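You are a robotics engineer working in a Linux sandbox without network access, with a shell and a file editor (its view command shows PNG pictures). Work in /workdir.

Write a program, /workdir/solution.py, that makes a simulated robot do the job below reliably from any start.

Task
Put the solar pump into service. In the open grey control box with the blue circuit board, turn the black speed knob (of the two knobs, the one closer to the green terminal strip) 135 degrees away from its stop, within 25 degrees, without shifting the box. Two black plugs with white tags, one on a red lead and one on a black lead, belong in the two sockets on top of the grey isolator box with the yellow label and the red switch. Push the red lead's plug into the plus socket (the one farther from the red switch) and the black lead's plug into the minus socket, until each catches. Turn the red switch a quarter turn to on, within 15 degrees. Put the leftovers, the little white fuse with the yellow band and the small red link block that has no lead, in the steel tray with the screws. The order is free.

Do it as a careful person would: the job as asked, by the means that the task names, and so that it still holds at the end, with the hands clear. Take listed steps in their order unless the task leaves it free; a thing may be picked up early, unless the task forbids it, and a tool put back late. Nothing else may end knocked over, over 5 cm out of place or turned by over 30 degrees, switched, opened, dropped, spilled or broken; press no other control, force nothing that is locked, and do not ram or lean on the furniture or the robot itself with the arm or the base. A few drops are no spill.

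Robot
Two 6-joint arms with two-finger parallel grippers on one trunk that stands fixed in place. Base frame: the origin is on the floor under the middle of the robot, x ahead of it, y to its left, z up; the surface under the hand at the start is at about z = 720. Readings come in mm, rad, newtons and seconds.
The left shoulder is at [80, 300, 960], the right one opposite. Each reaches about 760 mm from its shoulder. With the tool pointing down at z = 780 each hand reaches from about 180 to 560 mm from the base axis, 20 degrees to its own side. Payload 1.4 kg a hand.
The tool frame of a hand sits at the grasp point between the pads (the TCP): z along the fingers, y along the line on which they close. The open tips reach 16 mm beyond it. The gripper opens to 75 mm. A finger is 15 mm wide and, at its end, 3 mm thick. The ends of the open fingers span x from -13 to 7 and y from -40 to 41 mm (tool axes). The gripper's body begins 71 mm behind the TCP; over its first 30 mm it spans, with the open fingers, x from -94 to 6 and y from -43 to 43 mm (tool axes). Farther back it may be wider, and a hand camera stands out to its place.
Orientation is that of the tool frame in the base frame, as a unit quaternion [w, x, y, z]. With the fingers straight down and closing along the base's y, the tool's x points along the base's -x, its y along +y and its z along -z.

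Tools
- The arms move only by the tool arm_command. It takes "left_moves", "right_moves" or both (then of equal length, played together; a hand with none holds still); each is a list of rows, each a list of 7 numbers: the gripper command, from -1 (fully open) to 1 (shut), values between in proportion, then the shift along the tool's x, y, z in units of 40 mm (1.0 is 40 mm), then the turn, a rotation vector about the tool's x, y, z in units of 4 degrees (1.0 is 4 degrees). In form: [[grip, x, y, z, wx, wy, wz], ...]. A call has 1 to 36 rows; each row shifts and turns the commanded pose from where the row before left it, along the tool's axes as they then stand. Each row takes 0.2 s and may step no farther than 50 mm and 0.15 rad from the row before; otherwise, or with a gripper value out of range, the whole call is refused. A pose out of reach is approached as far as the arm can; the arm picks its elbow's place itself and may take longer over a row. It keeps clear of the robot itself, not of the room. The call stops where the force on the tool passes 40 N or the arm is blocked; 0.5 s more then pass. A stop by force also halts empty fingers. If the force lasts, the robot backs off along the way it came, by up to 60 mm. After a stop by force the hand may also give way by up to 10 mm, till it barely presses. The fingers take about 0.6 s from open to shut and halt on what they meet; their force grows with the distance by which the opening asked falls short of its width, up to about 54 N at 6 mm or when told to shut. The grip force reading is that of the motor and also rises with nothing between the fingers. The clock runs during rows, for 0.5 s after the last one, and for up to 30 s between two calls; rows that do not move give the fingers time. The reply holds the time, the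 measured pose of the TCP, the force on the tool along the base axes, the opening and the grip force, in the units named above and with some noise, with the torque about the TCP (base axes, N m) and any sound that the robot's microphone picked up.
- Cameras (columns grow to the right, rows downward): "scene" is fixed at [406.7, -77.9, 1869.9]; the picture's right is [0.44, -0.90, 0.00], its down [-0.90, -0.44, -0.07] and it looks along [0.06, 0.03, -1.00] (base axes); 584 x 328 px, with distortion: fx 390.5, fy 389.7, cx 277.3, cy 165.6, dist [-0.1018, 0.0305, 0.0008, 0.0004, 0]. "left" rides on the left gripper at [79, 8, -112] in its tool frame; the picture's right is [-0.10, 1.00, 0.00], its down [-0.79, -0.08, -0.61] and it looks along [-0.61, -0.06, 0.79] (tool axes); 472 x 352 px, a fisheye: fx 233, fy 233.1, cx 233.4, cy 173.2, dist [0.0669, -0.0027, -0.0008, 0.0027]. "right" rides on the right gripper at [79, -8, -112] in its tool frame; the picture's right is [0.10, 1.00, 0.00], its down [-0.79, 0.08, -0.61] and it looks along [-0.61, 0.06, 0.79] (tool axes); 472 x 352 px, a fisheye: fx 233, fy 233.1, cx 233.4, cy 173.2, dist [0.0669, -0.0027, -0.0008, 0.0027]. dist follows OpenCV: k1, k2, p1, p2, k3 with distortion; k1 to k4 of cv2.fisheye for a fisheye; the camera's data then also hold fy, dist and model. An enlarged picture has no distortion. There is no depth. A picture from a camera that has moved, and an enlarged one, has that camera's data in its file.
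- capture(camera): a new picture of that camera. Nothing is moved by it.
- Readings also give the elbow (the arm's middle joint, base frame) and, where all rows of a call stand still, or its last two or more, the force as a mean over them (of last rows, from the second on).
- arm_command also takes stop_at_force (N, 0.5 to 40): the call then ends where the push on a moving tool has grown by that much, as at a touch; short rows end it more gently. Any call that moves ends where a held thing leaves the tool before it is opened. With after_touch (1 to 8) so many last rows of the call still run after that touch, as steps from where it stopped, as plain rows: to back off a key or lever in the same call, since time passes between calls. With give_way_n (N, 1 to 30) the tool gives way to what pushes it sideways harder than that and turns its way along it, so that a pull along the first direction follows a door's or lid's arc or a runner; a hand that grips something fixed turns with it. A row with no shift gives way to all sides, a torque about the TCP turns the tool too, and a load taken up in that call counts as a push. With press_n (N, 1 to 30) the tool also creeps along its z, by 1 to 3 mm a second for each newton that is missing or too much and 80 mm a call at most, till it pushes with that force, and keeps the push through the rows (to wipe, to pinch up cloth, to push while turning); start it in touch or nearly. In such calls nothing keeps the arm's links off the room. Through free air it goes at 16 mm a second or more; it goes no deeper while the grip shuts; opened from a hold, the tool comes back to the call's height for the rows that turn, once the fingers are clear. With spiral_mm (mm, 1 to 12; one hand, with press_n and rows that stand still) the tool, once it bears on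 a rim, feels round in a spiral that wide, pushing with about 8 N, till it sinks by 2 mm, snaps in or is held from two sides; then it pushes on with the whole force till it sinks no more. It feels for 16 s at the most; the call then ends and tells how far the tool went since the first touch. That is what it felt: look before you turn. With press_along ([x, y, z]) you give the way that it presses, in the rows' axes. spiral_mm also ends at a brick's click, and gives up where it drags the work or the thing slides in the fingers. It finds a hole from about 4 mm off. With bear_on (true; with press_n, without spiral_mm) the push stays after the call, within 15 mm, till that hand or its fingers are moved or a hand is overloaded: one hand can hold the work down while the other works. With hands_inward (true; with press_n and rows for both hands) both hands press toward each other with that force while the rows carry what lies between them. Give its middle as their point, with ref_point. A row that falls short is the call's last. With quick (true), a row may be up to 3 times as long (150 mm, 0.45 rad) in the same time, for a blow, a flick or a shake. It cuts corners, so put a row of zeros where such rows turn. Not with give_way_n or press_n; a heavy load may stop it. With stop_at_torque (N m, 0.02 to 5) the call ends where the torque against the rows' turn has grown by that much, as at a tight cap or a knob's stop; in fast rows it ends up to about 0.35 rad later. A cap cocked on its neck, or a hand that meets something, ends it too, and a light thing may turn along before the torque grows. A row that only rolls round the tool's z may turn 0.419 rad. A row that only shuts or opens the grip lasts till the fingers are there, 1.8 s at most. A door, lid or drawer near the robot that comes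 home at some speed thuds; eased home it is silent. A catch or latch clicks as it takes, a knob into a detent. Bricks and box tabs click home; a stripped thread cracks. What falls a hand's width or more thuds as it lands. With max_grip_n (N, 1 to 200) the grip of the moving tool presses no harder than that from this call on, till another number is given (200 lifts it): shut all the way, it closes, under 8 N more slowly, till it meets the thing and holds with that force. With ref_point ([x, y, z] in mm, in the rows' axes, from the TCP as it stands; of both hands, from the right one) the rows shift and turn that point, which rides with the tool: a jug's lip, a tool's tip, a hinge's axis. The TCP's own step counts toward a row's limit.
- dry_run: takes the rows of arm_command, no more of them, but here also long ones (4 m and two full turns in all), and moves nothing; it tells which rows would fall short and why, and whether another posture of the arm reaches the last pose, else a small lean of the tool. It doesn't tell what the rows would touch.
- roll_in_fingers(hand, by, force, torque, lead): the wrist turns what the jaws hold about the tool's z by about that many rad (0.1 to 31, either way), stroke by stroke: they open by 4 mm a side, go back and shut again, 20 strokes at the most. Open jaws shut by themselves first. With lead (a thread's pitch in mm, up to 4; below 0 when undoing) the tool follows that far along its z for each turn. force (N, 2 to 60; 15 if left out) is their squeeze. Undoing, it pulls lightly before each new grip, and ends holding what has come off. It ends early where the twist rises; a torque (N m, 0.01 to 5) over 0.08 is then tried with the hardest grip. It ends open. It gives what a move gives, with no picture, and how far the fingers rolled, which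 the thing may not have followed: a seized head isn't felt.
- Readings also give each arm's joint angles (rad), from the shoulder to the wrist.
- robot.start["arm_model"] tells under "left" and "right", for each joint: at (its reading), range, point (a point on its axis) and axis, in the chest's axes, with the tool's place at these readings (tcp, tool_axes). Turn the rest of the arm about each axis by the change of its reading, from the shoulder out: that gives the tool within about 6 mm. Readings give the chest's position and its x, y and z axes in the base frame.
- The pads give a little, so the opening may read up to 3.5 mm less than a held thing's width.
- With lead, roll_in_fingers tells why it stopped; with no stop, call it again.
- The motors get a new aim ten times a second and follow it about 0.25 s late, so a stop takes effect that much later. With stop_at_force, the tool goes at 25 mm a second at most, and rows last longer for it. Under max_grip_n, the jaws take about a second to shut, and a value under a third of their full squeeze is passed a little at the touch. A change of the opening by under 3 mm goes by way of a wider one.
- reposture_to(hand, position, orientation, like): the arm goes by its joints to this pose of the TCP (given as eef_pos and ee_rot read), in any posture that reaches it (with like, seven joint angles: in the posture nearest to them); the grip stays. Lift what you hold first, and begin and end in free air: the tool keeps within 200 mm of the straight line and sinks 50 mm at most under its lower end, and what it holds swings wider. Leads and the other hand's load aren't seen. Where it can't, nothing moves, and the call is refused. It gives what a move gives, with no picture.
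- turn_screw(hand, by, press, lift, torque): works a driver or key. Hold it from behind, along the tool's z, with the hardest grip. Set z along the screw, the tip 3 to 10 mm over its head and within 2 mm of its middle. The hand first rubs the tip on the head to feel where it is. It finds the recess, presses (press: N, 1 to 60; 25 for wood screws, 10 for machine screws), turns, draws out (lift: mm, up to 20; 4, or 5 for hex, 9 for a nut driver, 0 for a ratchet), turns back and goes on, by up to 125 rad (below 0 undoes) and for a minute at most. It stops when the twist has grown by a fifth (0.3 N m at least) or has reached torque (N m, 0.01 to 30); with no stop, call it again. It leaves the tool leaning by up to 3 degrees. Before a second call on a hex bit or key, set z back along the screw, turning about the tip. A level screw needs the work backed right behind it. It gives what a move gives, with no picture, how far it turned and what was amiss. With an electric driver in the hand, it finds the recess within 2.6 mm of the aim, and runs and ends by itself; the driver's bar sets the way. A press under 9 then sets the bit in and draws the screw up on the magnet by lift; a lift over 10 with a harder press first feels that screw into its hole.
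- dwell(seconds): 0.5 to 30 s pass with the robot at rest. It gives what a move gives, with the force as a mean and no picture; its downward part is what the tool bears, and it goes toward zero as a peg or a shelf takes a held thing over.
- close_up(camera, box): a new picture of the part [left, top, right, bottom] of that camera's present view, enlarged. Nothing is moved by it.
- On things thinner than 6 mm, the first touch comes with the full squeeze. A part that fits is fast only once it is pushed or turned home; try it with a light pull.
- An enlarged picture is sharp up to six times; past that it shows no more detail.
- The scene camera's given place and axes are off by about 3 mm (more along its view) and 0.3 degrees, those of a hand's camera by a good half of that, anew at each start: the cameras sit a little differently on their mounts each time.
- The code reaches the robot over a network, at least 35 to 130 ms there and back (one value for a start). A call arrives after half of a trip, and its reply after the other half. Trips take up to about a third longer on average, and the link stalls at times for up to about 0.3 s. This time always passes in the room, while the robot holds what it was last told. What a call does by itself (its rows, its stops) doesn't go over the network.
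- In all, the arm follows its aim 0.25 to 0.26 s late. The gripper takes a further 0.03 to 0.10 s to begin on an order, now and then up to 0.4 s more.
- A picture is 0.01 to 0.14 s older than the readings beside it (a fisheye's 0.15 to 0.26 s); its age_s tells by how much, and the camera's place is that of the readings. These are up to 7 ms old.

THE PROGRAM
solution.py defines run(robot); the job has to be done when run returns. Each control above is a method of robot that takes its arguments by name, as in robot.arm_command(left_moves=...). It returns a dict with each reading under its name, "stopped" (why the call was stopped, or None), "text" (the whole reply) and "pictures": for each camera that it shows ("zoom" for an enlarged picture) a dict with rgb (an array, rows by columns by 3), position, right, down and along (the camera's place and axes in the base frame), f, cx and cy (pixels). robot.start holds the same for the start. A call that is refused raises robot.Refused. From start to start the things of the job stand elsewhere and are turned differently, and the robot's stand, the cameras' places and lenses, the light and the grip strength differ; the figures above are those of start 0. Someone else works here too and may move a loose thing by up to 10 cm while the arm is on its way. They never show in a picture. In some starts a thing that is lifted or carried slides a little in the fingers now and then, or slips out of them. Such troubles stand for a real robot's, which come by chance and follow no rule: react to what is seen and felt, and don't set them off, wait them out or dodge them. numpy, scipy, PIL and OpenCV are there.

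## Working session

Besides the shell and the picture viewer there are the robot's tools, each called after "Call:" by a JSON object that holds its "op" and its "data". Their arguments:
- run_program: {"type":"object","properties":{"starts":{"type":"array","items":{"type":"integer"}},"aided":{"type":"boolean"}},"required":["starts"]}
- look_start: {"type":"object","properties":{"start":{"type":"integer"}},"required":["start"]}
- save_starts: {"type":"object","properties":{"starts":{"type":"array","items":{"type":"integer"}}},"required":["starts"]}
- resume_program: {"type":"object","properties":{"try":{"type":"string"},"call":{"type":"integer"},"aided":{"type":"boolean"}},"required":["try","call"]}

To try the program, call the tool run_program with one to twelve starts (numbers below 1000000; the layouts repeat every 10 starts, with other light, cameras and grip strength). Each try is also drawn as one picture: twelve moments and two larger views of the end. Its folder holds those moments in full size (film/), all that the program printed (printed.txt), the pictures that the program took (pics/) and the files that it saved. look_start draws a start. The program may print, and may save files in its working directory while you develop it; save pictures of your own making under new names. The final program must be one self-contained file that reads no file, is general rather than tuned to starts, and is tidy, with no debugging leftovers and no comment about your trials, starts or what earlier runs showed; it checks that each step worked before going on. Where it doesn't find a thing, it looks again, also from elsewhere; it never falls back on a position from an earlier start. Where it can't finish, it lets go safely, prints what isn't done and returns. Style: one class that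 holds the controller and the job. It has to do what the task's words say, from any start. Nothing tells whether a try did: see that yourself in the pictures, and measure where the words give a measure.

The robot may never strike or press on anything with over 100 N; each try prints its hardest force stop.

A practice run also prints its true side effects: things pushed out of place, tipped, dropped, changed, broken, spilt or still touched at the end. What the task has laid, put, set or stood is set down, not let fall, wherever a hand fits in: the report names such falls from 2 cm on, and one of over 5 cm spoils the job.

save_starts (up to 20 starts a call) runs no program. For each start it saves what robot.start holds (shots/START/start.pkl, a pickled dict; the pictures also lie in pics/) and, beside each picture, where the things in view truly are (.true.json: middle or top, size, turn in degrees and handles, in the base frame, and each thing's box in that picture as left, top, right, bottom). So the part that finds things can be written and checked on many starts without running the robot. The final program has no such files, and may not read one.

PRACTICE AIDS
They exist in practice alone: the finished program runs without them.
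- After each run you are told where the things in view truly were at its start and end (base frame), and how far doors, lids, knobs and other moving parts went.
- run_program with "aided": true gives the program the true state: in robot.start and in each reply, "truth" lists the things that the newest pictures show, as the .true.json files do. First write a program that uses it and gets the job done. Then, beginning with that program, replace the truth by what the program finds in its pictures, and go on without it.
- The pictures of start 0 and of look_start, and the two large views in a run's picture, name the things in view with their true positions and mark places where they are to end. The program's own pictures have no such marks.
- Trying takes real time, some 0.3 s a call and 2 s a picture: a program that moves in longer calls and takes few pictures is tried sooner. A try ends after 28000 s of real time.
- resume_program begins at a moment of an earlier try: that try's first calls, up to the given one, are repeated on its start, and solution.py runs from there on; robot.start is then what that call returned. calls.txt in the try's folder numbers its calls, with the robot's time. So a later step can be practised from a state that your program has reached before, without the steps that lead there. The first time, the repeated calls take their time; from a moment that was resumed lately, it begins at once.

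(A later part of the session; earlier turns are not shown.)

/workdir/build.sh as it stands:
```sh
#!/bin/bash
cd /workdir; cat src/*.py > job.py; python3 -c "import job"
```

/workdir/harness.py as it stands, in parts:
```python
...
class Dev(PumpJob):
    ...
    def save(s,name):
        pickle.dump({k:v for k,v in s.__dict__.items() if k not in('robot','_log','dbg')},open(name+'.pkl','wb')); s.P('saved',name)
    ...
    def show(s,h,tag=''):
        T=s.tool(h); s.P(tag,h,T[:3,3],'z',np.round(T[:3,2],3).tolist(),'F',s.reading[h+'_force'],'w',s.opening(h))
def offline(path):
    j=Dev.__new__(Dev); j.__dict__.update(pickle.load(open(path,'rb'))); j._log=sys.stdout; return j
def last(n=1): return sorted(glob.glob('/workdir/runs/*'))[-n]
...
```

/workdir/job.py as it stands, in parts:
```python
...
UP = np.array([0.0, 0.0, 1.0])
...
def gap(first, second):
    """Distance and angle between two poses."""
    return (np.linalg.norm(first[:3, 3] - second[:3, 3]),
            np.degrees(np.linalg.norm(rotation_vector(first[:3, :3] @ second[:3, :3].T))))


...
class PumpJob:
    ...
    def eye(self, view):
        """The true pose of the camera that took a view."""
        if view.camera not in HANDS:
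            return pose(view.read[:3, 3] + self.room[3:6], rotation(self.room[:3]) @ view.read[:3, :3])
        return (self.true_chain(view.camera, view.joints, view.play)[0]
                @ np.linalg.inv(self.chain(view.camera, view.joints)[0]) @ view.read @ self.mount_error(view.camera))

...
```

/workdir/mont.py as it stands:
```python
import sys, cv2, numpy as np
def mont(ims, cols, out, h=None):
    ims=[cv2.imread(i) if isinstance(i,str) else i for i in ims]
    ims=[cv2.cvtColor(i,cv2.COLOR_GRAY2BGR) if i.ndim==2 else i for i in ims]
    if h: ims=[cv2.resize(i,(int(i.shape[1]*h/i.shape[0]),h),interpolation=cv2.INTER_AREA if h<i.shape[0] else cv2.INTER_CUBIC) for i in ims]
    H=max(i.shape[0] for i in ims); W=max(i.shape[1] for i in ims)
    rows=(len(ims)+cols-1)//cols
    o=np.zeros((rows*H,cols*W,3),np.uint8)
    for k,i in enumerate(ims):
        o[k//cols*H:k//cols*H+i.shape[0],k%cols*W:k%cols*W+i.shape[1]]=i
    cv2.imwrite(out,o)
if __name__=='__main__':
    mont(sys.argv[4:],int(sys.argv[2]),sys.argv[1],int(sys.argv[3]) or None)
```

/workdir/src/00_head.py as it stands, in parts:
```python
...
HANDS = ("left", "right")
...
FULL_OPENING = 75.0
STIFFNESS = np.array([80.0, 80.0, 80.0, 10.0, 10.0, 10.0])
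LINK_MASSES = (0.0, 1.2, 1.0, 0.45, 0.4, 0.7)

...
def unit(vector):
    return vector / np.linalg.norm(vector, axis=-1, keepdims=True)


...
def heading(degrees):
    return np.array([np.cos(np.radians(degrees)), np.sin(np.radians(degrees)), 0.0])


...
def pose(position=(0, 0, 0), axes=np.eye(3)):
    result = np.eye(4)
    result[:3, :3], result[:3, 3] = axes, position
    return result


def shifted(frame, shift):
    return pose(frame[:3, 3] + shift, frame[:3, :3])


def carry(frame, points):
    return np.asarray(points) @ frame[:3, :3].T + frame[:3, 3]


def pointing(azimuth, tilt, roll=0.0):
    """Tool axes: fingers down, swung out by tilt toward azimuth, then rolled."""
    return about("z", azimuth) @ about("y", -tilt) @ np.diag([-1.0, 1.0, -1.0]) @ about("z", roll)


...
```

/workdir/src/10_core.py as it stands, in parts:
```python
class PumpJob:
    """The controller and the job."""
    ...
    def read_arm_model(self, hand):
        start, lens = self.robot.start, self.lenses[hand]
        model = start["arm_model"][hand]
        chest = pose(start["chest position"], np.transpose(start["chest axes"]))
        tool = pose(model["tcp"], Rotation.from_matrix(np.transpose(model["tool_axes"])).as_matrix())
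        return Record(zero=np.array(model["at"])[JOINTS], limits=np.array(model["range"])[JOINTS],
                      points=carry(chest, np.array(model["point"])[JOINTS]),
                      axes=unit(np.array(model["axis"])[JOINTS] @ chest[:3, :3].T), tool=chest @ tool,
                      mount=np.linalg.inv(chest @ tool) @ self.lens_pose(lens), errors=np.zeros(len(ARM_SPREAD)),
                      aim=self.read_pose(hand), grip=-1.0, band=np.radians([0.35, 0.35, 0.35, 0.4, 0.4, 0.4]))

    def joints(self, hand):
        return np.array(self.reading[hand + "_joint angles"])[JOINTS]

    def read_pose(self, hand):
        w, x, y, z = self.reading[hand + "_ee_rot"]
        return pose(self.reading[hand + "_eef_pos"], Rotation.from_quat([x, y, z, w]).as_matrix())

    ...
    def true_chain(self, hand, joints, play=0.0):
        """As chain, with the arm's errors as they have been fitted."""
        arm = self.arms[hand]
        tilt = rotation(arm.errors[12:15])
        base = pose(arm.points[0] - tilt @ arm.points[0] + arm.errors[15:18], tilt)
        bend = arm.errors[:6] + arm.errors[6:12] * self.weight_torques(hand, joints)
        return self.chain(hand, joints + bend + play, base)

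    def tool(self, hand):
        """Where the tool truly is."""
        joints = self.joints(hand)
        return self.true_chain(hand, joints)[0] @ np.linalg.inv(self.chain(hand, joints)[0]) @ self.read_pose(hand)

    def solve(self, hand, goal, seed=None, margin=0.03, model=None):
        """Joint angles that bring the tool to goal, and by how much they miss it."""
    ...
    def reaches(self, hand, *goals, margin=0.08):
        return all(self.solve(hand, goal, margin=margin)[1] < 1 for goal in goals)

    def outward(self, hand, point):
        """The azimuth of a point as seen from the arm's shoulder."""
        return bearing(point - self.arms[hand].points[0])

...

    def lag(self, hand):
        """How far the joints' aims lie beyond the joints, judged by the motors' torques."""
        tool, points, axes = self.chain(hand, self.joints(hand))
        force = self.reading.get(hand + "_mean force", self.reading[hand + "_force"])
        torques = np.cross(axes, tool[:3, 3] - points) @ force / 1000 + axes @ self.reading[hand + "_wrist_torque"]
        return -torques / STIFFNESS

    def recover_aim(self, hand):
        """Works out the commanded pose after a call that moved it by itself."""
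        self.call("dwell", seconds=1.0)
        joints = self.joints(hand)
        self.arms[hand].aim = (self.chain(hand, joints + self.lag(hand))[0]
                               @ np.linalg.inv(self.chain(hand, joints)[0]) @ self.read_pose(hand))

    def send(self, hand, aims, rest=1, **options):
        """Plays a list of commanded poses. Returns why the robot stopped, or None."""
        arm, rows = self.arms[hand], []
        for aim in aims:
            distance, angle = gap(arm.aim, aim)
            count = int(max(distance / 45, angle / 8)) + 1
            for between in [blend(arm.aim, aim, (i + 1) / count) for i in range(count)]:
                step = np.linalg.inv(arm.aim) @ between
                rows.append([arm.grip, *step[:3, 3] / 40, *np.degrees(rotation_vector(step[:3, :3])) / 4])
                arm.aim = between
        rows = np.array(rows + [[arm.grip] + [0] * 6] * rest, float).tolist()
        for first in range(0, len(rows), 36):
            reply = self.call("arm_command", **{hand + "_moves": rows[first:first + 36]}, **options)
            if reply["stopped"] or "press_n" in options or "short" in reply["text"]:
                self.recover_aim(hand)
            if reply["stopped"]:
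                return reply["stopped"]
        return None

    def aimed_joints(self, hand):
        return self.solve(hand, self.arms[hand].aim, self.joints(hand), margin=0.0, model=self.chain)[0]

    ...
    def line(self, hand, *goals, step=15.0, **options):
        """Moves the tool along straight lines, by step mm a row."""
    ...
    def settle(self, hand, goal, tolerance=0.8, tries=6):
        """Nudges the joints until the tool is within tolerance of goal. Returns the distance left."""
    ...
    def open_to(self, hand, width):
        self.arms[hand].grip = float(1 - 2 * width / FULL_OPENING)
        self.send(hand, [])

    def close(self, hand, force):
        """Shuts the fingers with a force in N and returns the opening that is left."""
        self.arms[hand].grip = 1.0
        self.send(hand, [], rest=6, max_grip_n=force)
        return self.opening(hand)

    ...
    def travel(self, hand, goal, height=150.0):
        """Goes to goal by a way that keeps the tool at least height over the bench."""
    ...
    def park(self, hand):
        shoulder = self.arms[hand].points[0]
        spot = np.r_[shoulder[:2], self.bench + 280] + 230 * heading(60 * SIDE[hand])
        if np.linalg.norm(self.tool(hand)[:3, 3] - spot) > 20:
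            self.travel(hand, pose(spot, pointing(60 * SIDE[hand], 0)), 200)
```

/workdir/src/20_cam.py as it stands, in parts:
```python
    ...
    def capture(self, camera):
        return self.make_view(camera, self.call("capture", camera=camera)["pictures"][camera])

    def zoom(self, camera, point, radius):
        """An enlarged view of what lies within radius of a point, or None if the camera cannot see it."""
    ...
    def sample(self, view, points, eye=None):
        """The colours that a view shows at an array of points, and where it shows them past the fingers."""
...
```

View /workdir/v/a.png

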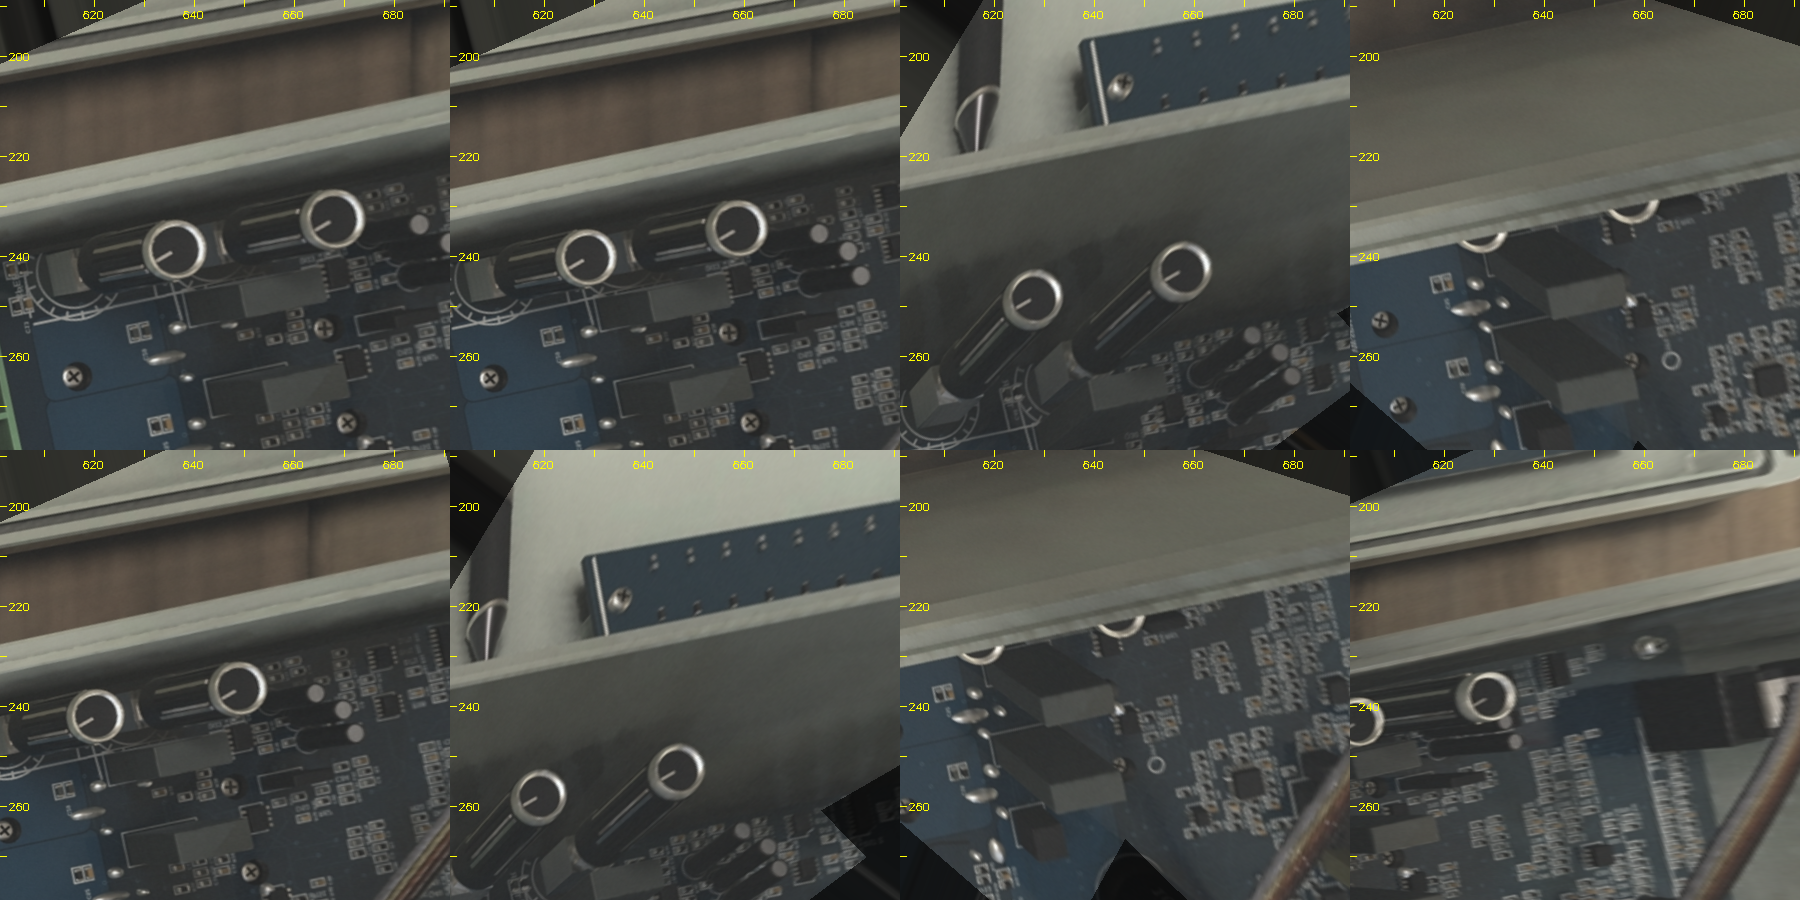

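```bash
cd /workdir; sed -i 's/band=np.radians(\[0.35, 0.35, 0.35, 0.4, 0.4, 0.4\])/band=np.radians([0.2, 0.62, 0.45, 0.38, 0.3, 0.28])/' src/10_core.py
python3 - <<'EOF'
import re
s=open('/workdir/src/10_core.py').read()
a=s.index('    def lag(self, hand):'); b=s.index('    def send(self')
s=s[:a]+s[b:]
s=s.replace('''            if reply["stopped"] or "press_n" in options or "short" in reply["text"]:
                self.recover_aim(hand)
''','''            if reply["stopped"] or "press_n" in options:
                arm.aim = self.read_pose(hand)
''')
open('/workdir/src/10_core.py','w').write(s)
s=open('/workdir/src/00_head.py').read()
s=s.replace('STIFFNESS = np.array([80.0, 80.0, 80.0, 10.0, 10.0, 10.0])\n','')
open('/workdir/src/00_head.py','w').write(s)
EOF
./build.sh; cat > solution.py <<'EOF'
import sys; sys.path.insert(0,'/workdir')
from harness import *
def run(robot):
    j=Dev(robot,'/workdir/runs/006_start1/geo.pkl')
    for h in HANDS: j.arms[h].band=np.radians([0.2, 0.62, 0.45, 0.38, 0.3, 0.28])
    h='right'; j.open_to(h,20); j.fv=[]
    for roll in (0,90):
        g=pose([560,-40,1050],pointing(30,90,roll)); j.travel(h,g); j.settle(h,g)
        j.fv.append((j.zoom('scene',carry(g,[0,0,-30]),70),j.tool(h)))
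        j.fv.append((j.zoom('scene',carry(g,[0,0,-90]),150),j.tool(h)))
    for w in (0,20,75):
        j.open_to(h,w); j.fv.append((j.zoom(h,carry(j.tool(h),[0,0,0]),50),j.tool(h)))
    j.save('fing')
EOF
```

```text
(no output)
```

Call:
{"op": "resume_program", "data": {"try": "runs/006_start1", "call": 126, "aided": true}}

```text
start 1: the program ran to its end; ended at 174 s after 21 calls; force stops 0; side effects: none; picture: runs/007_start1/film.png
truly, at the start (base frame, mm): plus array plug middle [469.0, -21.0, 729.0], turned 0.0 degrees; array isolator box middle [730.0, -230.0, 780.0], turned -90.0 degrees; minus array plug middle [501.0, 220.0, 729.0], turned 171.0 degrees; isolator switch middle [715.0, -278.0, 794.0], turned to 0.0 degrees (shut 0.0, open 90.0); yellow-banded suspect fuse middle [410.0, -25.0, 725.0], turned -167.0 degrees; screw tray middle [222.0, -135.0, 728.0], turned -124.0 degrees; tank sensor link middle [264.0, -30.0, 727.0], turned -90.0 degrees; knurled cover screw middle [229.0, -144.0, 728.0], turned -76.0 degrees; knurled cover screw middle [210.0, -131.0, 728.0], turned -76.0 degrees; knurled cover screw middle [248.0, -157.0, 728.0], turned -76.0 degrees; knurled cover screw middle [190.0, -118.0, 728.0], turned -76.0 degrees; black array lead middle [467.0, 582.0, 723.0]; battery gland nut middle [559.0, 366.0, 767.0], turned to 0.0 degrees (shut 0.0, open 180.0); solar gland nut middle [552.0, 342.0, 767.0], turned to 0.0 degrees (shut 0.0, open 180.0); pump gland nut middle [542.0, 308.0, 767.0], turned to 0.0 degrees (shut 0.0, open 180.0); sensor gland nut middle [539.0, 276.0, 767.0], turned to 0.0 degrees (shut 0.0, open 180.0)
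truly, at the end (base frame, mm): plus array plug middle [469.0, -21.0, 729.0], turned 0.0 degrees; array isolator box middle [730.0, -230.0, 780.0], turned -90.0 degrees; minus array plug middle [501.0, 220.0, 729.0], turned 171.0 degrees; isolator switch middle [715.0, -278.0, 794.0], turned to 0.0 degrees (shut 0.0, open 90.0); yellow-banded suspect fuse middle [410.0, -25.0, 725.0], turned -167.0 degrees; screw tray middle [222.0, -135.0, 728.0], turned -124.0 degrees; tank sensor link middle [264.0, -30.0, 727.0], turned -90.0 degrees; fuse carrier middle [748.0, -175.0, 799.0], turned -90.0 degrees; ballpoint pen middle [671.0, 88.0, 733.0], turned -88.0 degrees; terminal screwdriver middle [597.0, -187.0, 732.0], turned 2.0 degrees; control box cover middle [734.0, 78.0, 731.0], turned -101.0 degrees; black array lead middle [467.0, 582.0, 723.0]; red array lead middle [490.0, -293.0, 723.0]; W fork lug middle [498.0, 655.0, 724.0], turned -33.0 degrees; pump gland nut middle [542.0, 308.0, 767.0], turned to 0.0 degrees (shut 0.0, open 180.0)
truly, parts that move: isolator switch turns from 0 (shut) to 90 (open) degrees: 0 at the start, 0 to 0 on the way, 0 at the end; battery gland nut turns from 0 (shut) to 180 (open) degrees: 0 at the start, 0 to 0 on the way, 0 at the end; solar gland nut turns from 0 (shut) to 180 (open) degrees: 0 at the start, 0 to 0 on the way, 0 at the end; pump gland nut turns from 0 (shut) to 180 (open) degrees: 0 at the start, 0 to 0 on the way, 0 at the end; sensor gland nut turns from 0 (shut) to 180 (open) degrees: 0 at the start, 0 to 0 on the way, 0 at the end; meter dial turns from -50 (shut) to 50 (open) degrees: -50 at the start, -50 to -50 on the way, -50 at the end
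```

```bash
cd /workdir; R=$(ls -d runs/* | tail -1); cat $R/log.txt | cut -c1-300; tail -2 $R/calls.txt; python3 - <<'EOF'
from harness import *
from mont import mont
j=offline(last()+'/fing.pkl')
ims=[]
for k,(v,T) in enumerate(j.fv):
    s=0.25 if k in(0,2) else 0.6
    if k>3: s=0.25
    a,b=np.meshgrid(np.arange(-240,240)*s,np.arange(-400,120)*s)
    P=np.dstack([0*a,a,b]) if k not in (2,3) else np.dstack([a,0*a,b])
    im=j.sample(v,carry(T,P),j.eye(v))[0][...,::-1].copy()
    im=(255*(im/255.)**0.6).astype(np.uint8)
    st=10 if s<.3 else 20
    for c in range(-240,241,st):
        u=int(240+c/s); w=int(400+c/s)
        cv2.line(im,(u,0),(u,6),(0,255,255)); cv2.putText(im,str(c),(u-10,18),0,.33,(0,255,255)); cv2.line(im,(0,w),(6,w),(0,255,255)); cv2.putText(im,str(c),(8,w+4),0,.33,(0,255,255))
    cv2.drawMarker(im,(240,400),(0,0,255),0,14); ims.append(im)
mont(ims[:6],3,'v/a.png')
EOF
```

```text
147 saved fing
146 173.6 s arm_command
147 173.6 s close_up
```

View /workdir/v/a.png

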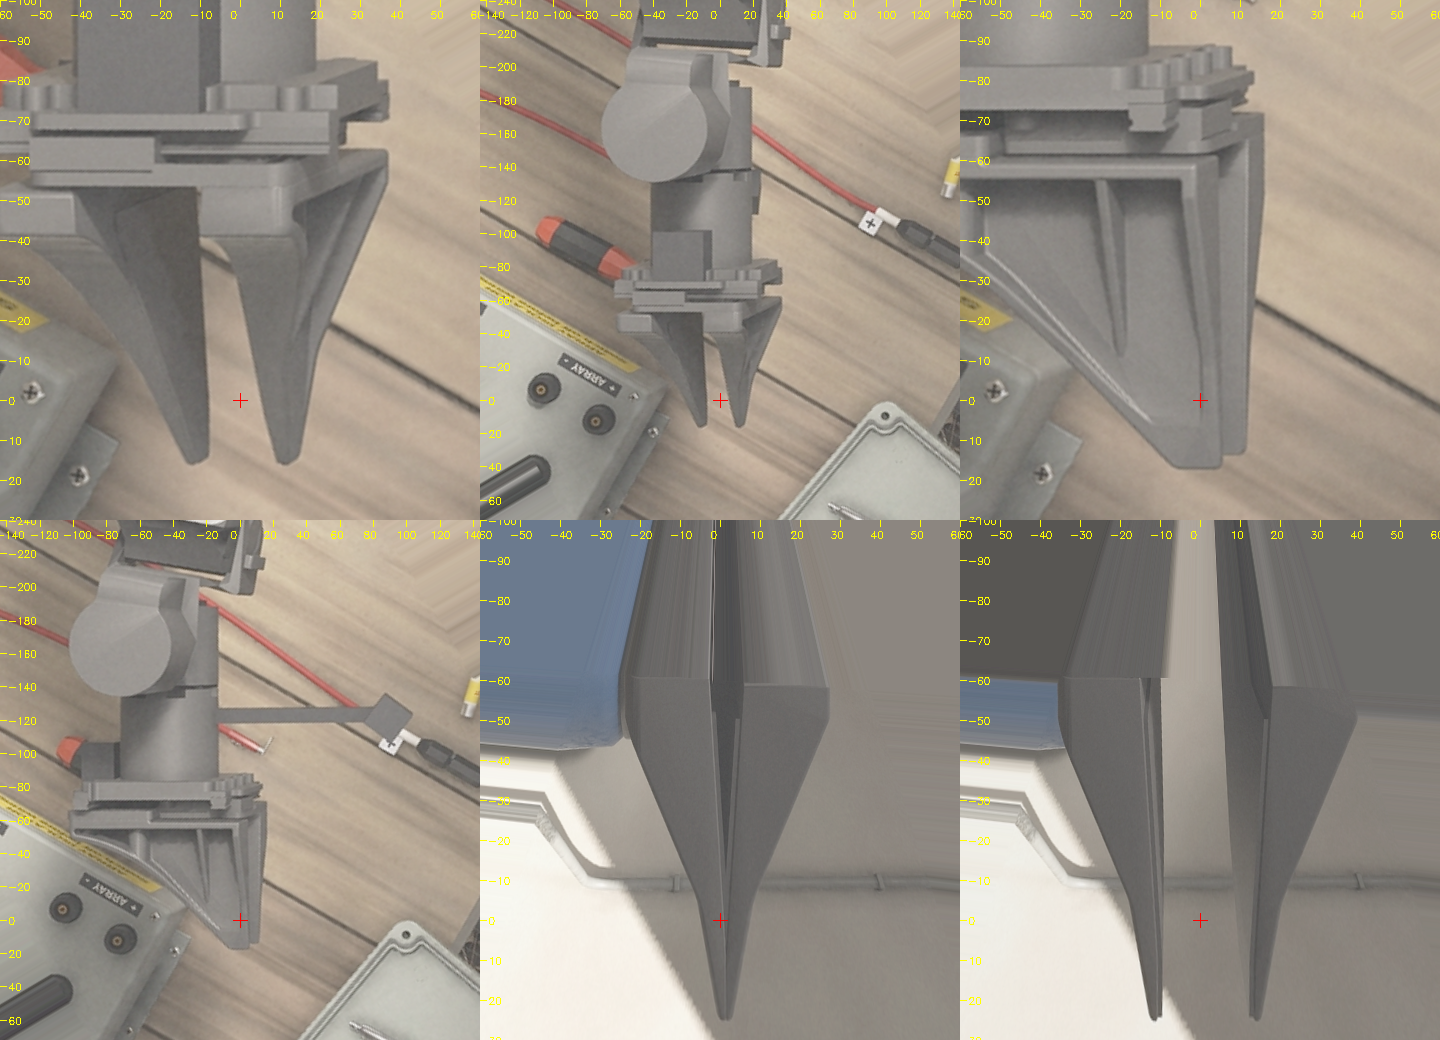

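```bash
cd /workdir; cat > t1.py <<'EOF'
from harness import *
j=offline('runs/006_start1/geo.pkl')
for h in HANDS: j.arms[h].errors[:]=0
zs=np.arange(16,-40,-2.); th=np.interp(-zs,[-16,5,50],[3,6.5,21]); xf=-4-(16-zs)
def fingers(w): return np.array([[x,s*(w/2+t*tt),z] for z,t,f in zip(zs,th,xf) for x,tt in ((7,1),(f,1)) for s in (1,-1)])
n=heading(-101.5); al=heading(-11.5)
for knob in ([642,239,779.5],[592,239,779.5]):
  knob=np.array(knob); print(knob,'x az rel. wall normal -60..+30 step 10: clearance/misalign')
  for a,b in ((0,0),(10,5),(10,10),(10,15),(20,10),(20,15),(15,20),(25,15),(15,25),(10,30)):
    z=unit(-UP+np.tan(np.radians(a))*n+np.tan(np.radians(b))*al); row=[]
    for r in range(-80,41,10):
        d=heading(-101.5+r); y=unit(np.cross(z,d)); R=np.c_[np.cross(y,z),y,z]
        T=pose(knob-5*UP-R@[2,0,11],R); P=carry(T,fingers(19))-knob
        cl=12.5-(P[P[:,2]<19]@n).max(); ok=j.reaches('left',T,margin=0.05)
        row.append(f"{cl:4.0f}/{abs(np.degrees(np.arcsin(y[2]))):2.0f}" if ok else '   -   ')
    print(a,b,' '.join(row))
print('plug pick: feasible tip azimuths by hand')
for h,p in (('right',[419,0,733]),('right',[469,50,733]),('left',[419,0,733]),('left',[469,0,733]),('left',[451,200,733]),('left',[501,200,733]),('right',[400,-60,733]),('left',[400,-60,733]),('right',[380,0,733]),('left',[380,0,733])):
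  for th_ in (90,70,60):
    ok=[az for az in range(0,360,10) if j.reaches(h,pose(p,pointing(az+180,th_-90)),margin=0.05)]
    print(h,p,th_,ok[0] if ok else None,ok[-1] if ok else None,len(ok),end=' | ')
  print()
EOF
python3 t1.py
```

```text
[642.  239.  779.5] x az rel. wall normal -60..+30 step 10: clearance/misalign
0 0    -       -       -       -       -       -       -       -       -       -       -       -       -   
10 5    -       -       -       -       -       -       -       -       -       -       -       -       -   
10 10    -       -       -       -       -       -       -       -       -       -       -       -       -   
10 15    -       -       -       -       -       -       -       -       -       5/13    3/11    1/ 8    -   
20 10    -       -       -       -       -       -       -       -       -       -       -       -       -   
20 15    -       -       -       -       -       -       -       -       -       -       -       1/ 3    -   
15 20    -       -       -       -       -       -       -       4/22    6/20    4/17    3/14    1/10    -   
25 15    -       -       -       -       -       -       -       -       -       -       -       -       -   
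15 25    -       -      -1/25   -1/27    0/28    1/28    3/28    5/27    6/25    5/22    3/19    1/15    -   
10 30   -3/15   -2/20   -1/24   -0/27    1/29    2/30    3/31    5/31    7/30    5/28    3/26    2/22    -   
[592.  239.  779.5] x az rel. wall normal -60..+30 step 10: clearance/misalign
0 0    -       -       -       -       -       -       -       -       -       -       2/ 0   -1/ 0    -   
10 5    -       -       -       -       -       -       -       -       7/ 5    5/ 3    3/ 1    1/ 1    -   
10 10    -       -       -       -       -       1/14    3/13    5/12    7/10    5/ 8    3/ 6    1/ 4    -   
10 15   -2/12   -2/14   -1/16   -1/17    0/18    1/18    3/17    5/16    7/15    5/13    3/11    1/ 8    -   
20 10    -       -       -       -       -       -       -       4/13    6/10    4/ 6    2/ 2    1/ 2    -   
20 15    -      -2/23   -2/24   -1/24   -0/24    1/22    2/21    4/18    6/15    4/11    2/ 7    1/ 3    -   
15 20   -2/18   -2/21   -1/22   -1/24    0/24    1/24    3/23    4/22    6/20    4/17    3/14    1/10    -   
25 15    -       -       -       -       -       1/25    2/22    4/19    6/15    4/10    2/ 5    0/ 0   -1/ 5
15 25   -2/19   -2/22   -1/25   -1/27    0/28    1/28    3/28    5/27    6/25    5/22    3/19    1/15    -   
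10 30   -3/15   -2/20   -1/24   -0/27    1/29    2/30    3/31    5/31    7/30    5/28    3/26    2/22    0/18
plug pick: feasible tip azimuths by hand
right [419, 0, 733] 90 100 340 25 | right [419, 0, 733] 70 100 340 12 | right [419, 0, 733] 60 100 340 10 | 
right [469, 50, 733] 90 110 340 5 | right [469, 50, 733] 70 100 340 6 | right [469, 50, 733] 60 100 340 6 | 
left [419, 0, 733] 90 20 260 25 | left [419, 0, 733] 70 20 260 12 | left [419, 0, 733] 60 20 260 10 | 
left [469, 0, 733] 90 30 260 14 | left [469, 0, 733] 70 20 260 9 | left [469, 0, 733] 60 20 260 7 | 
left [451, 200, 733] 90 50 280 24 | left [451, 200, 733] 70 40 290 26 | left [451, 200, 733] 60 40 290 16 | 
left [501, 200, 733] 90 50 280 24 | left [501, 200, 733] 70 50 290 14 | left [501, 200, 733] 60 50 290 11 | 
right [400, -60, 733] 90 100 330 24 | right [400, -60, 733] 70 90 340 22 | right [400, -60, 733] 60 90 340 16 | 
left [400, -60, 733] 90 20 250 20 | left [400, -60, 733] 70 10 250 9 | left [400, -60, 733] 60 10 250 8 | 
right [380, 0, 733] 90 110 340 24 | right [380, 0, 733] 70 100 340 16 | right [380, 0, 733] 60 100 350 14 | 
left [380, 0, 733] 90 20 250 24 | left [380, 0, 733] 70 20 260 16 | left [380, 0, 733] 60 10 260 14 | 
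```

```bash
cd /workdir; cat > solution.py <<'EOF'
import sys; sys.path.insert(0,'/workdir')
from harness import *
OFF=np.array([-5.5,-0.5,1.2])
def run(robot):
    j=Dev(robot,'/workdir/runs/006_start1/geo.pkl')
    for h in HANDS: j.arms[h].band=np.radians([0.2, 0.62, 0.45, 0.38, 0.3, 0.28])
    def tr(n,c='right'):
        j.capture(c); t=j.truth[n]; j.P(n,t['centre'],t.get('yaw'),t.get('tilt'),t.get('now'))
    # knob
    h='left'; knob=np.array([636.3,238.9,780.6]); n=heading(-101.5); al=heading(-11.5)
    z=unit(-UP+np.tan(np.radians(10))*n+np.tan(np.radians(20))*al)
    def G(r):
        d=heading(-101.5+r); y=unit(np.cross(z,d)); R=np.c_[np.cross(y,z),y,z]
        return pose(knob-5*UP-R@[2,0,11],R)
    j.open_to(h,22); j.travel(h,shifted(G(10),-70*z),130)
    j.line(h,shifted(G(10),-20*z)); j.P(j.settle(h,shifted(G(10),-20*z)))
    j.line(h,G(10),step=6); j.P(j.settle(h,G(10))); j.capture(h)
    for k in range(3):
        j.line(h,G(24),step=20); j.P('settle',j.settle(h,G(24),1.0,3)); j.P('w',j.close(h,15)); j.show(h)
        j.line(h,*[G(r) for r in (16,8,0,-8)],step=20); j.show(h); j.P(gap(j.tool(h),G(-8)))
        j.open_to(h,22); j.capture(h); j.capture('scene'); j.P(j.truth['speed knob'],j.truth.get('pump control box'))
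    j.line(h,G(5)); j.line(h,shifted(G(5),-50*z)); j.line(h,shifted(G(5),-40*z-80*n-20*al)); j.zoom(h,knob,25); j.P(j.truth['speed knob'])
    j.park(h)
    # switch
    h='right'; piv=np.array([709.8,-278.7,798.]); j.close(h,30)
    R=pointing(0,45)
    def S(a,r=16,off=0): return pose(piv+r*heading(180+a)-off*heading(270+a)-R@[1,0,14],R)
    j.travel(h,shifted(S(0,16,18),30*UP),130); j.line(h,S(0,16,18)); j.P(j.settle(h,S(0,16,18)))
    for a in range(0,130,10):
        j.line(h,S(min(a,90),16,9-max(0,a-90)*0.3),step=5); j.capture(h); j.show(h,f"a={a} {j.truth['isolator switch']['now']}")
        if j.truth['isolator switch']['now']>85: break
    j.line(h,S(90,16,20)); j.line(h,shifted(S(90,16,20),60*UP)); j.capture(h); j.P(j.truth['isolator switch'])
    j.save('sw')
    # plug
    d=heading(90); tip=j.T('plus array plug')+OFF+[-4,0,0]+45*d
    th=68; R=pointing(100+180,th-90); j.open_to(h,45)
    g=tip-32*d; g[2]=j.bench+8; local=np.array([-1,0,10.]); T=pose(g-R@local,R)
    j.P('reach',j.reaches(h,T,margin=0.03))
    j.travel(h,shifted(T,40*UP),130); j.line(h,shifted(T,15*UP)); j.settle(h,shifted(T,15*UP),1.2); j.line(h,shifted(T,-2*UP),step=6); j.show(h)
    j.P('w',j.close(h,200)); tr('plus array plug'); j.show(h)
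    j.line(h,shifted(T,60*UP)); tr('plus array plug'); j.show(h); j.zoom(h,carry(j.tool(h),[10,0,10]),40)
    ax=np.array([np.sin(np.radians(th)),0,np.cos(np.radians(th))]); tl=local+32*ax
    sock=np.array([682.9,-150.9,793]); R=pointing(j.outward(h,sock),th)
    I=lambda up: pose(sock+up*UP-R@tl,R)
    j.travel(h,shifted(I(50),[-60,0,0]),130); j.line(h,I(12)); j.P(j.settle(h,I(12))); tr('plus array plug'); j.show(h); j.zoom(h,sock+8*UP,40); j.zoom('scene',sock,200)
    j.save('hover')
EOF
```

```text
(no output)
```

Call:
{"op": "resume_program", "data": {"try": "runs/006_start1", "call": 126, "aided": true}}

```text
start 1: the program ran to its end; ended at 288 s after 111 calls; force stops 0; side effects: plug plus is still touched; picture: runs/008_start1/film.png
truly, at the start (base frame, mm): plus array plug middle [469.0, -21.0, 729.0], turned 0.0 degrees; array isolator box middle [730.0, -230.0, 780.0], turned -90.0 degrees; minus array plug middle [501.0, 220.0, 729.0], turned 171.0 degrees; isolator switch middle [715.0, -278.0, 794.0], turned to 0.0 degrees (shut 0.0, open 90.0); yellow-banded suspect fuse middle [410.0, -25.0, 725.0], turned -167.0 degrees; screw tray middle [222.0, -135.0, 728.0], turned -124.0 degrees; tank sensor link middle [264.0, -30.0, 727.0], turned -90.0 degrees; knurled cover screw middle [229.0, -144.0, 728.0], turned -76.0 degrees; knurled cover screw middle [210.0, -131.0, 728.0], turned -76.0 degrees; knurled cover screw middle [248.0, -157.0, 728.0], turned -76.0 degrees; knurled cover screw middle [190.0, -118.0, 728.0], turned -76.0 degrees; black array lead middle [467.0, 582.0, 723.0]; battery gland nut middle [559.0, 366.0, 767.0], turned to 0.0 degrees (shut 0.0, open 180.0); solar gland nut middle [552.0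, 342.0, 767.0], turned to 0.0 degrees (shut 0.0, open 180.0); pump gland nut middle [542.0, 308.0, 767.0], turned to 0.0 degrees (shut 0.0, open 180.0); sensor gland nut middle [539.0, 276.0, 767.0], turned to 0.0 degrees (shut 0.0, open 180.0)
truly, at the end (base frame, mm): speed knob middle [642.0, 239.0, 773.0], turned to 109.9 degrees (shut 0.0, open 270.0); plus array plug middle [685.0, -147.0, 849.0], turned 107.0 degrees; array isolator box middle [730.0, -230.0, 780.0], turned -90.0 degrees; minus array plug middle [501.0, 220.0, 729.0], turned 171.0 degrees; isolator switch middle [715.0, -278.0, 794.0], turned to 0.9 degrees (shut 0.0, open 90.0); screw tray middle [222.0, -135.0, 728.0], turned -124.0 degrees; tank sensor link middle [264.0, -30.0, 727.0], turned -90.0 degrees; fuse carrier middle [748.0, -175.0, 799.0], turned -90.0 degrees; red array lead middle [616.0, -277.0, 781.0]; terminal screwdriver middle [597.0, -187.0, 732.0], turned 2.0 degrees; P+ fork lug middle [527.0, -147.0, 724.0], turned 175.0 degrees; ballpoint pen middle [671.0, 88.0, 733.0], turned -88.0 degrees; control box cover middle [734.0, 78.0, 731.0], turned -101.0 degrees; black test lead middle [705.0, -396.0, 727.0]; black test probe middle [692.0, -449.0, 726.0], turned -90.0 degrees; red test probe middle [692.0, -492.0, 726.0], turned -90.0 degrees
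truly, parts that move: isolator switch turns from 0 (shut) to 90 (open) degrees: 0 at the start, 0 to 2 on the way, 0.9 at the end; battery gland nut turns from 0 (shut) to 180 (open) degrees: 0 at the start, 0 to 0 on the way, 0 at the end; solar gland nut turns from 0 (shut) to 180 (open) degrees: 0 at the start, 0 to 0 on the way, 0 at the end; pump gland nut turns from 0 (shut) to 180 (open) degrees: 0 at the start, 0 to 0 on the way, 0 at the end; sensor gland nut turns from 0 (shut) to 180 (open) degrees: 0 at the start, 0 to 0 on the way, 0 at the end; speed knob turns from 0 (shut) to 270 (open) degrees: 0 at the start, 0 to 109.9 on the way, 109.9 at the end; TANK terminal screw turns from 0 (shut) to 360 (open) degrees: 0 at the start, 0 to 0 on the way, 0 at the end; COM2 terminal screw turns from 0 (shut) to 360 (open) degrees: 0 at the start, 0 to 0 on the way, 0 at the end
```

```bash
cd /workdir; R=$(ls -d runs/* | tail -1); cat $R/log.txt | cut -c1-260; python3 mont.py v/a.png 3 400 $(ls $R/pics/*zoom.png | tail -4) $R/film/11*.png
```

```text
136 3.0980304231586238
143 2.5683482038121825
148 settle 1.2922809225359835
149 w 15.2
149  left [632.6 242.2 782.9] z [0.302, -0.227, -0.926] F [-0.3, 1.0, 0.1] w 15.2
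150  left [634.5 242.6 783.8] z [0.303, -0.223, -0.927] F [-9.1, -0.9, -0.1] w 15.8
150 (np.float64(2.0053937940735977), np.float64(0.7197505557438689))
153 {'name': 'speed knob', 'centre': [642.0, 239.0, 773.0], 'handles': [[642.0, 239.0, 776.0]], 'moves': 'turns', 'axis': [0.0, 0.0, -1.0], 'pivot': [642.0, 239.0, 753.0], 'now': 34.9, 'shut_open': [0.0, 270.0]} {'name': 'pump control box', 'centre': [696.0, 3
157 settle 1.3811012282532296
158 w 14.7
158  left [632.6 243.8 785.7] z [0.306, -0.226, -0.925] F [-4.2, -0.1, 0.0] w 14.7
159  left [633.7 242.2 785.8] z [0.298, -0.224, -0.928] F [-16.4, -2.2, 1.0] w 15.2
159 (np.float64(1.0648705424768832), np.float64(0.3677447394745307))
162 {'name': 'speed knob', 'centre': [642.0, 239.0, 773.0], 'handles': [[642.0, 239.0, 776.0]], 'moves': 'turns', 'axis': [0.0, 0.0, -1.0], 'pivot': [642.0, 239.0, 753.0], 'now': 71.2, 'shut_open': [0.0, 270.0]} {'name': 'pump control box', 'centre': [696.0, 3
164 settle 0.44878294434835486
165 w 14.1
165  left [632.8 243.8 787.2] z [0.296, -0.225, -0.928] F [1.1, 0.7, -0.6] w 14.1
166  left [633.7 241.9 787.2] z [0.298, -0.227, -0.927] F [-3.0, 0.2, 1.4] w 14.6
166 (np.float64(2.092272292785652), np.float64(0.19089304157182424))
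169 {'name': 'speed knob', 'centre': [642.0, 239.0, 773.0], 'handles': [[642.0, 239.0, 776.0]], 'moves': 'turns', 'axis': [0.0, 0.0, -1.0], 'pivot': [642.0, 239.0, 753.0], 'now': 109.8, 'shut_open': [0.0, 270.0]} {'name': 'pump control box', 'centre': [696.0, 
173 {'name': 'speed knob', 'centre': [642.0, 239.0, 773.0], 'handles': [[642.0, 239.0, 776.0]], 'moves': 'turns', 'axis': [0.0, 0.0, -1.0], 'pivot': [642.0, 239.0, 753.0], 'now': 109.9, 'shut_open': [0.0, 270.0]}
185 2.7225998189341705
187 a=0 0.0 right [ 684.  -268.6  805.5] z [0.704, 0.006, -0.71] F [3.7, 0.8, -0.6] w 0.0
189 a=10 0.0 right [ 683.1 -270.2  804.4] z [0.708, 0.004, -0.707] F [7.8, 1.1, -0.5] w 0.0
191 a=20 0.3 right [ 679.9 -270.3  802.3] z [0.7, 0.011, -0.714] F [7.9, 1.4, -1.5] w 0.0
193 a=30 0.3 right [ 679.7 -271.3  802.5] z [0.7, 0.015, -0.714] F [1.9, 1.6, -2.9] w 0.0
195 a=40 0.3 right [ 679.7 -271.6  802.6] z [0.697, 0.024, -0.716] F [-1.5, 1.3, -2.9] w 0.0
197 a=50 0.5 right [ 678.9 -271.9  803.7] z [0.693, 0.03, -0.72] F [0.2, 2.5, -1.6] w 0.0
199 a=60 0.5 right [ 679.1 -272.5  804.2] z [0.691, 0.037, -0.722] F [-1.0, 2.9, -0.6] w 0.0
201 a=70 0.6 right [ 679.2 -272.7  803.9] z [0.684, 0.046, -0.728] F [-3.7, 2.5, 1.9] w 0.0
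203 a=80 0.6 right [ 680.  -272.6  803.9] z [0.679, 0.046, -0.732] F [-9.1, 3.1, 1.7] w 0.0
205 a=90 0.7 right [ 681.5 -272.8  804.1] z [0.674, 0.054, -0.736] F [-11.5, 3.0, 0.8] w 0.0
207 a=100 0.9 right [ 685.3 -272.4  806.3] z [0.675, 0.057, -0.735] F [-11.2, 2.2, 0.7] w 0.0
209 a=110 1.5 right [ 687.7 -272.6  806.5] z [0.675, 0.06, -0.735] F [-8.7, 2.0, 2.4] w 0.0
211 a=120 1.4 right [ 689.9 -272.1  806.3] z [0.672, 0.061, -0.738] F [-7.7, 2.2, 2.8] w 0.0
214 {'name': 'isolator switch', 'centre': [715.0, -278.0, 794.0], 'handles': [[716.0, -278.0, 802.0]], 'moves': 'turns', 'axis': [0.0, 0.0, 1.0], 'pivot': [716.0, -278.0, 784.0], 'now': 0.9, 'shut_open': [0.0, 90.0]}
214 saved sw
215 reach True
220  right [461.6 -10.6 738.9] z [-0.056, 0.373, -0.926] F [-2.6, -0.7, 2.0] w 45.0
221 w 15.8
222 plus array plug [472.0, -20.0, 729.0] 9.0 90 None
222  right [461.7 -10.7 737.8] z [-0.06, 0.371, -0.927] F [-2.6, -1.3, 2.6] w 15.8
224 plus array plug [468.0, -23.0, 785.0] 9.0 89 None
224  right [457.3 -12.  794.7] z [-0.074, 0.361, -0.93] F [2.5, 0.5, -3.0] w 15.8
234 2.1823553182218647
235 plus array plug [685.0, -147.0, 849.0] 107.0 1 None
235  right [ 672.5 -153.2  837.9] z [0.899, 0.217, -0.38] F [-2.2, -0.5, -1.1] w 15.8
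237 saved hover
```

View /workdir/v/a.png

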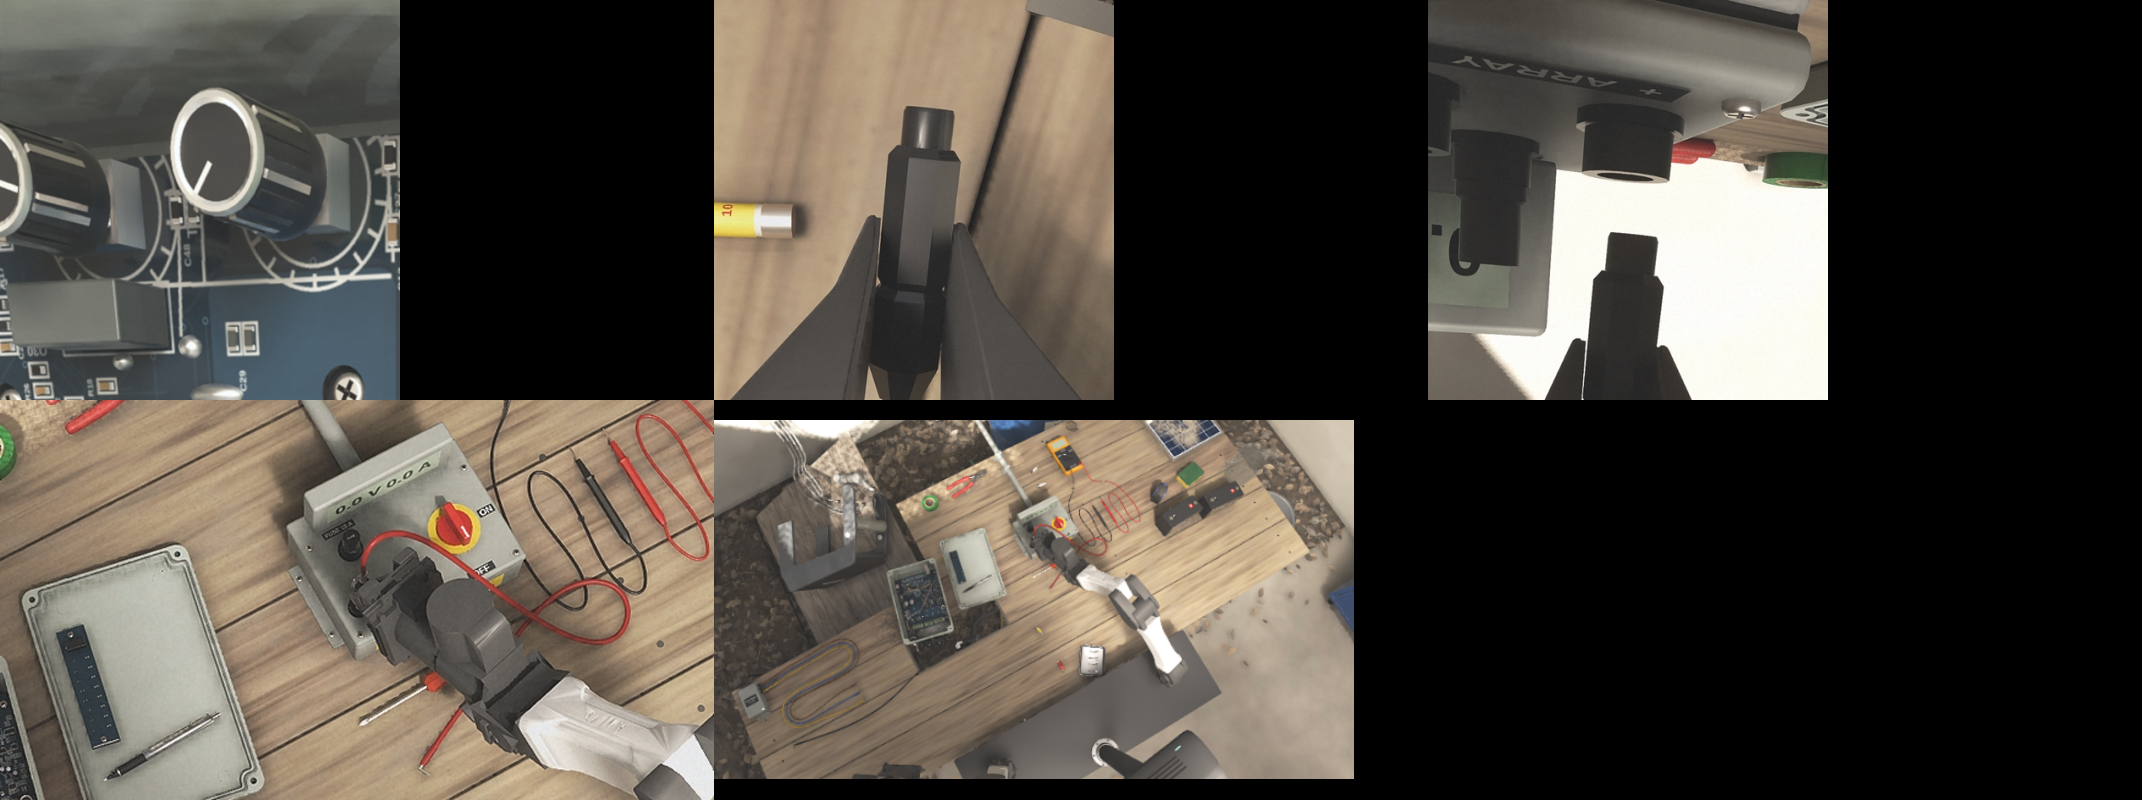

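```bash
cd /workdir; cat >> harness.py <<'EOF'
def logsettle(s,h,g,tol=0.8,tries=6):
    np.set_printoptions(precision=2)
    for i in range(tries):
        q=s.joints(h); l0=s.aimed_joints(h)-q; need=s.solve(h,g@np.linalg.inv(s.tool(h))@s.true_chain(h,q)[0],q)[0]-q
        d=PumpJob.settle(s,h,g,tol,1); q1=s.joints(h)
        s.P('  lead',np.degrees(l0),'need',np.degrees(need),'aim',np.degrees(s.aimed_joints(h)-q),'moved',np.degrees(q1-q),round(d,1))
        if d<tol: break
    np.set_printoptions(precision=1); return d
EOF
cat > solution.py <<'EOF'
import sys; sys.path.insert(0,'/workdir')
from harness import *
def run(robot):
    j=Dev(robot,'/workdir/runs/008_start1/hover.pkl'); h='right'
    def tr(n,c='right'):
        j.capture(c); t=j.truth[n]; j.P(n,t['centre'],t.get('yaw'),t.get('tilt'),t.get('now'))
    th=68; local=np.array([-1,0,10.]); ax=np.array([np.sin(np.radians(th)),0,np.cos(np.radians(th))]); tl=local+32*ax
    sock=np.array([682.9,-150.9,793]); R=pointing(j.outward(h,sock),th)
    I=lambda up: pose(sock+up*UP-R@tl,R)
    j.line(h,I(4),step=4); logsettle(j,h,I(4)); j.zoom(h,sock+4*UP,25); tr('plus array plug'); j.show(h)
    j.send(h,[],rest=10,press_n=15,spiral_mm=5,press_along=ax.tolist()); j.P(j.reading['text'].split('\n')[-6:]); j.show(h); tr('plus array plug'); j.zoom(h,sock+4*UP,25)
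    j.send(h,[],rest=15,press_n=30,press_along=ax.tolist()); j.show(h); tr('plus array plug'); j.zoom(h,sock+4*UP,25)
    T=j.tool(h)
    for up in (5,10):
        j.line(h,shifted(T,up*UP),step=4); j.show(h,'pull')
    j.line(h,T); j.open_to(h,32); j.line(h,shifted(T,-50*T[:3,2])); tr('plus array plug'); j.zoom(h,sock+30*UP,60); j.zoom('scene',sock,200)
    j.save('in')
    piv=np.array([709.8,-278.7,801.]); j.open_to(h,30)
    def S(roll,az=10,tilt=43):
        R=pointing(az,tilt,roll); return pose(piv-R@[0,0,8],R)
    j.travel(h,shifted(S(0,0),-70*S(0)[:3,2]),150); j.line(h,shifted(S(0,0),-25*S(0)[:3,2])); j.line(h,S(0,0)); logsettle(j,h,S(0,0))
    j.zoom(h,piv,40); j.P(j.close(h,40))
    for r in range(10,110,10):
        j.P(j.reaches(h,S(-r,r/10),margin=.03)); j.line(h,S(-r,r/10)); j.capture(h); j.show(h,f"r={r} {j.truth['isolator switch']['now']} {j.reading['right_wrist_torque']} {np.round(gap(j.tool(h),S(-r,r/10)),1)}")
        if j.truth['isolator switch']['now']>85: break
    j.zoom(h,piv,40); j.open_to(h,40); T=j.tool(h); j.line(h,shifted(T,-60*T[:3,2]+20*UP)); tr('isolator switch')
EOF
```

```text
(no output)
```

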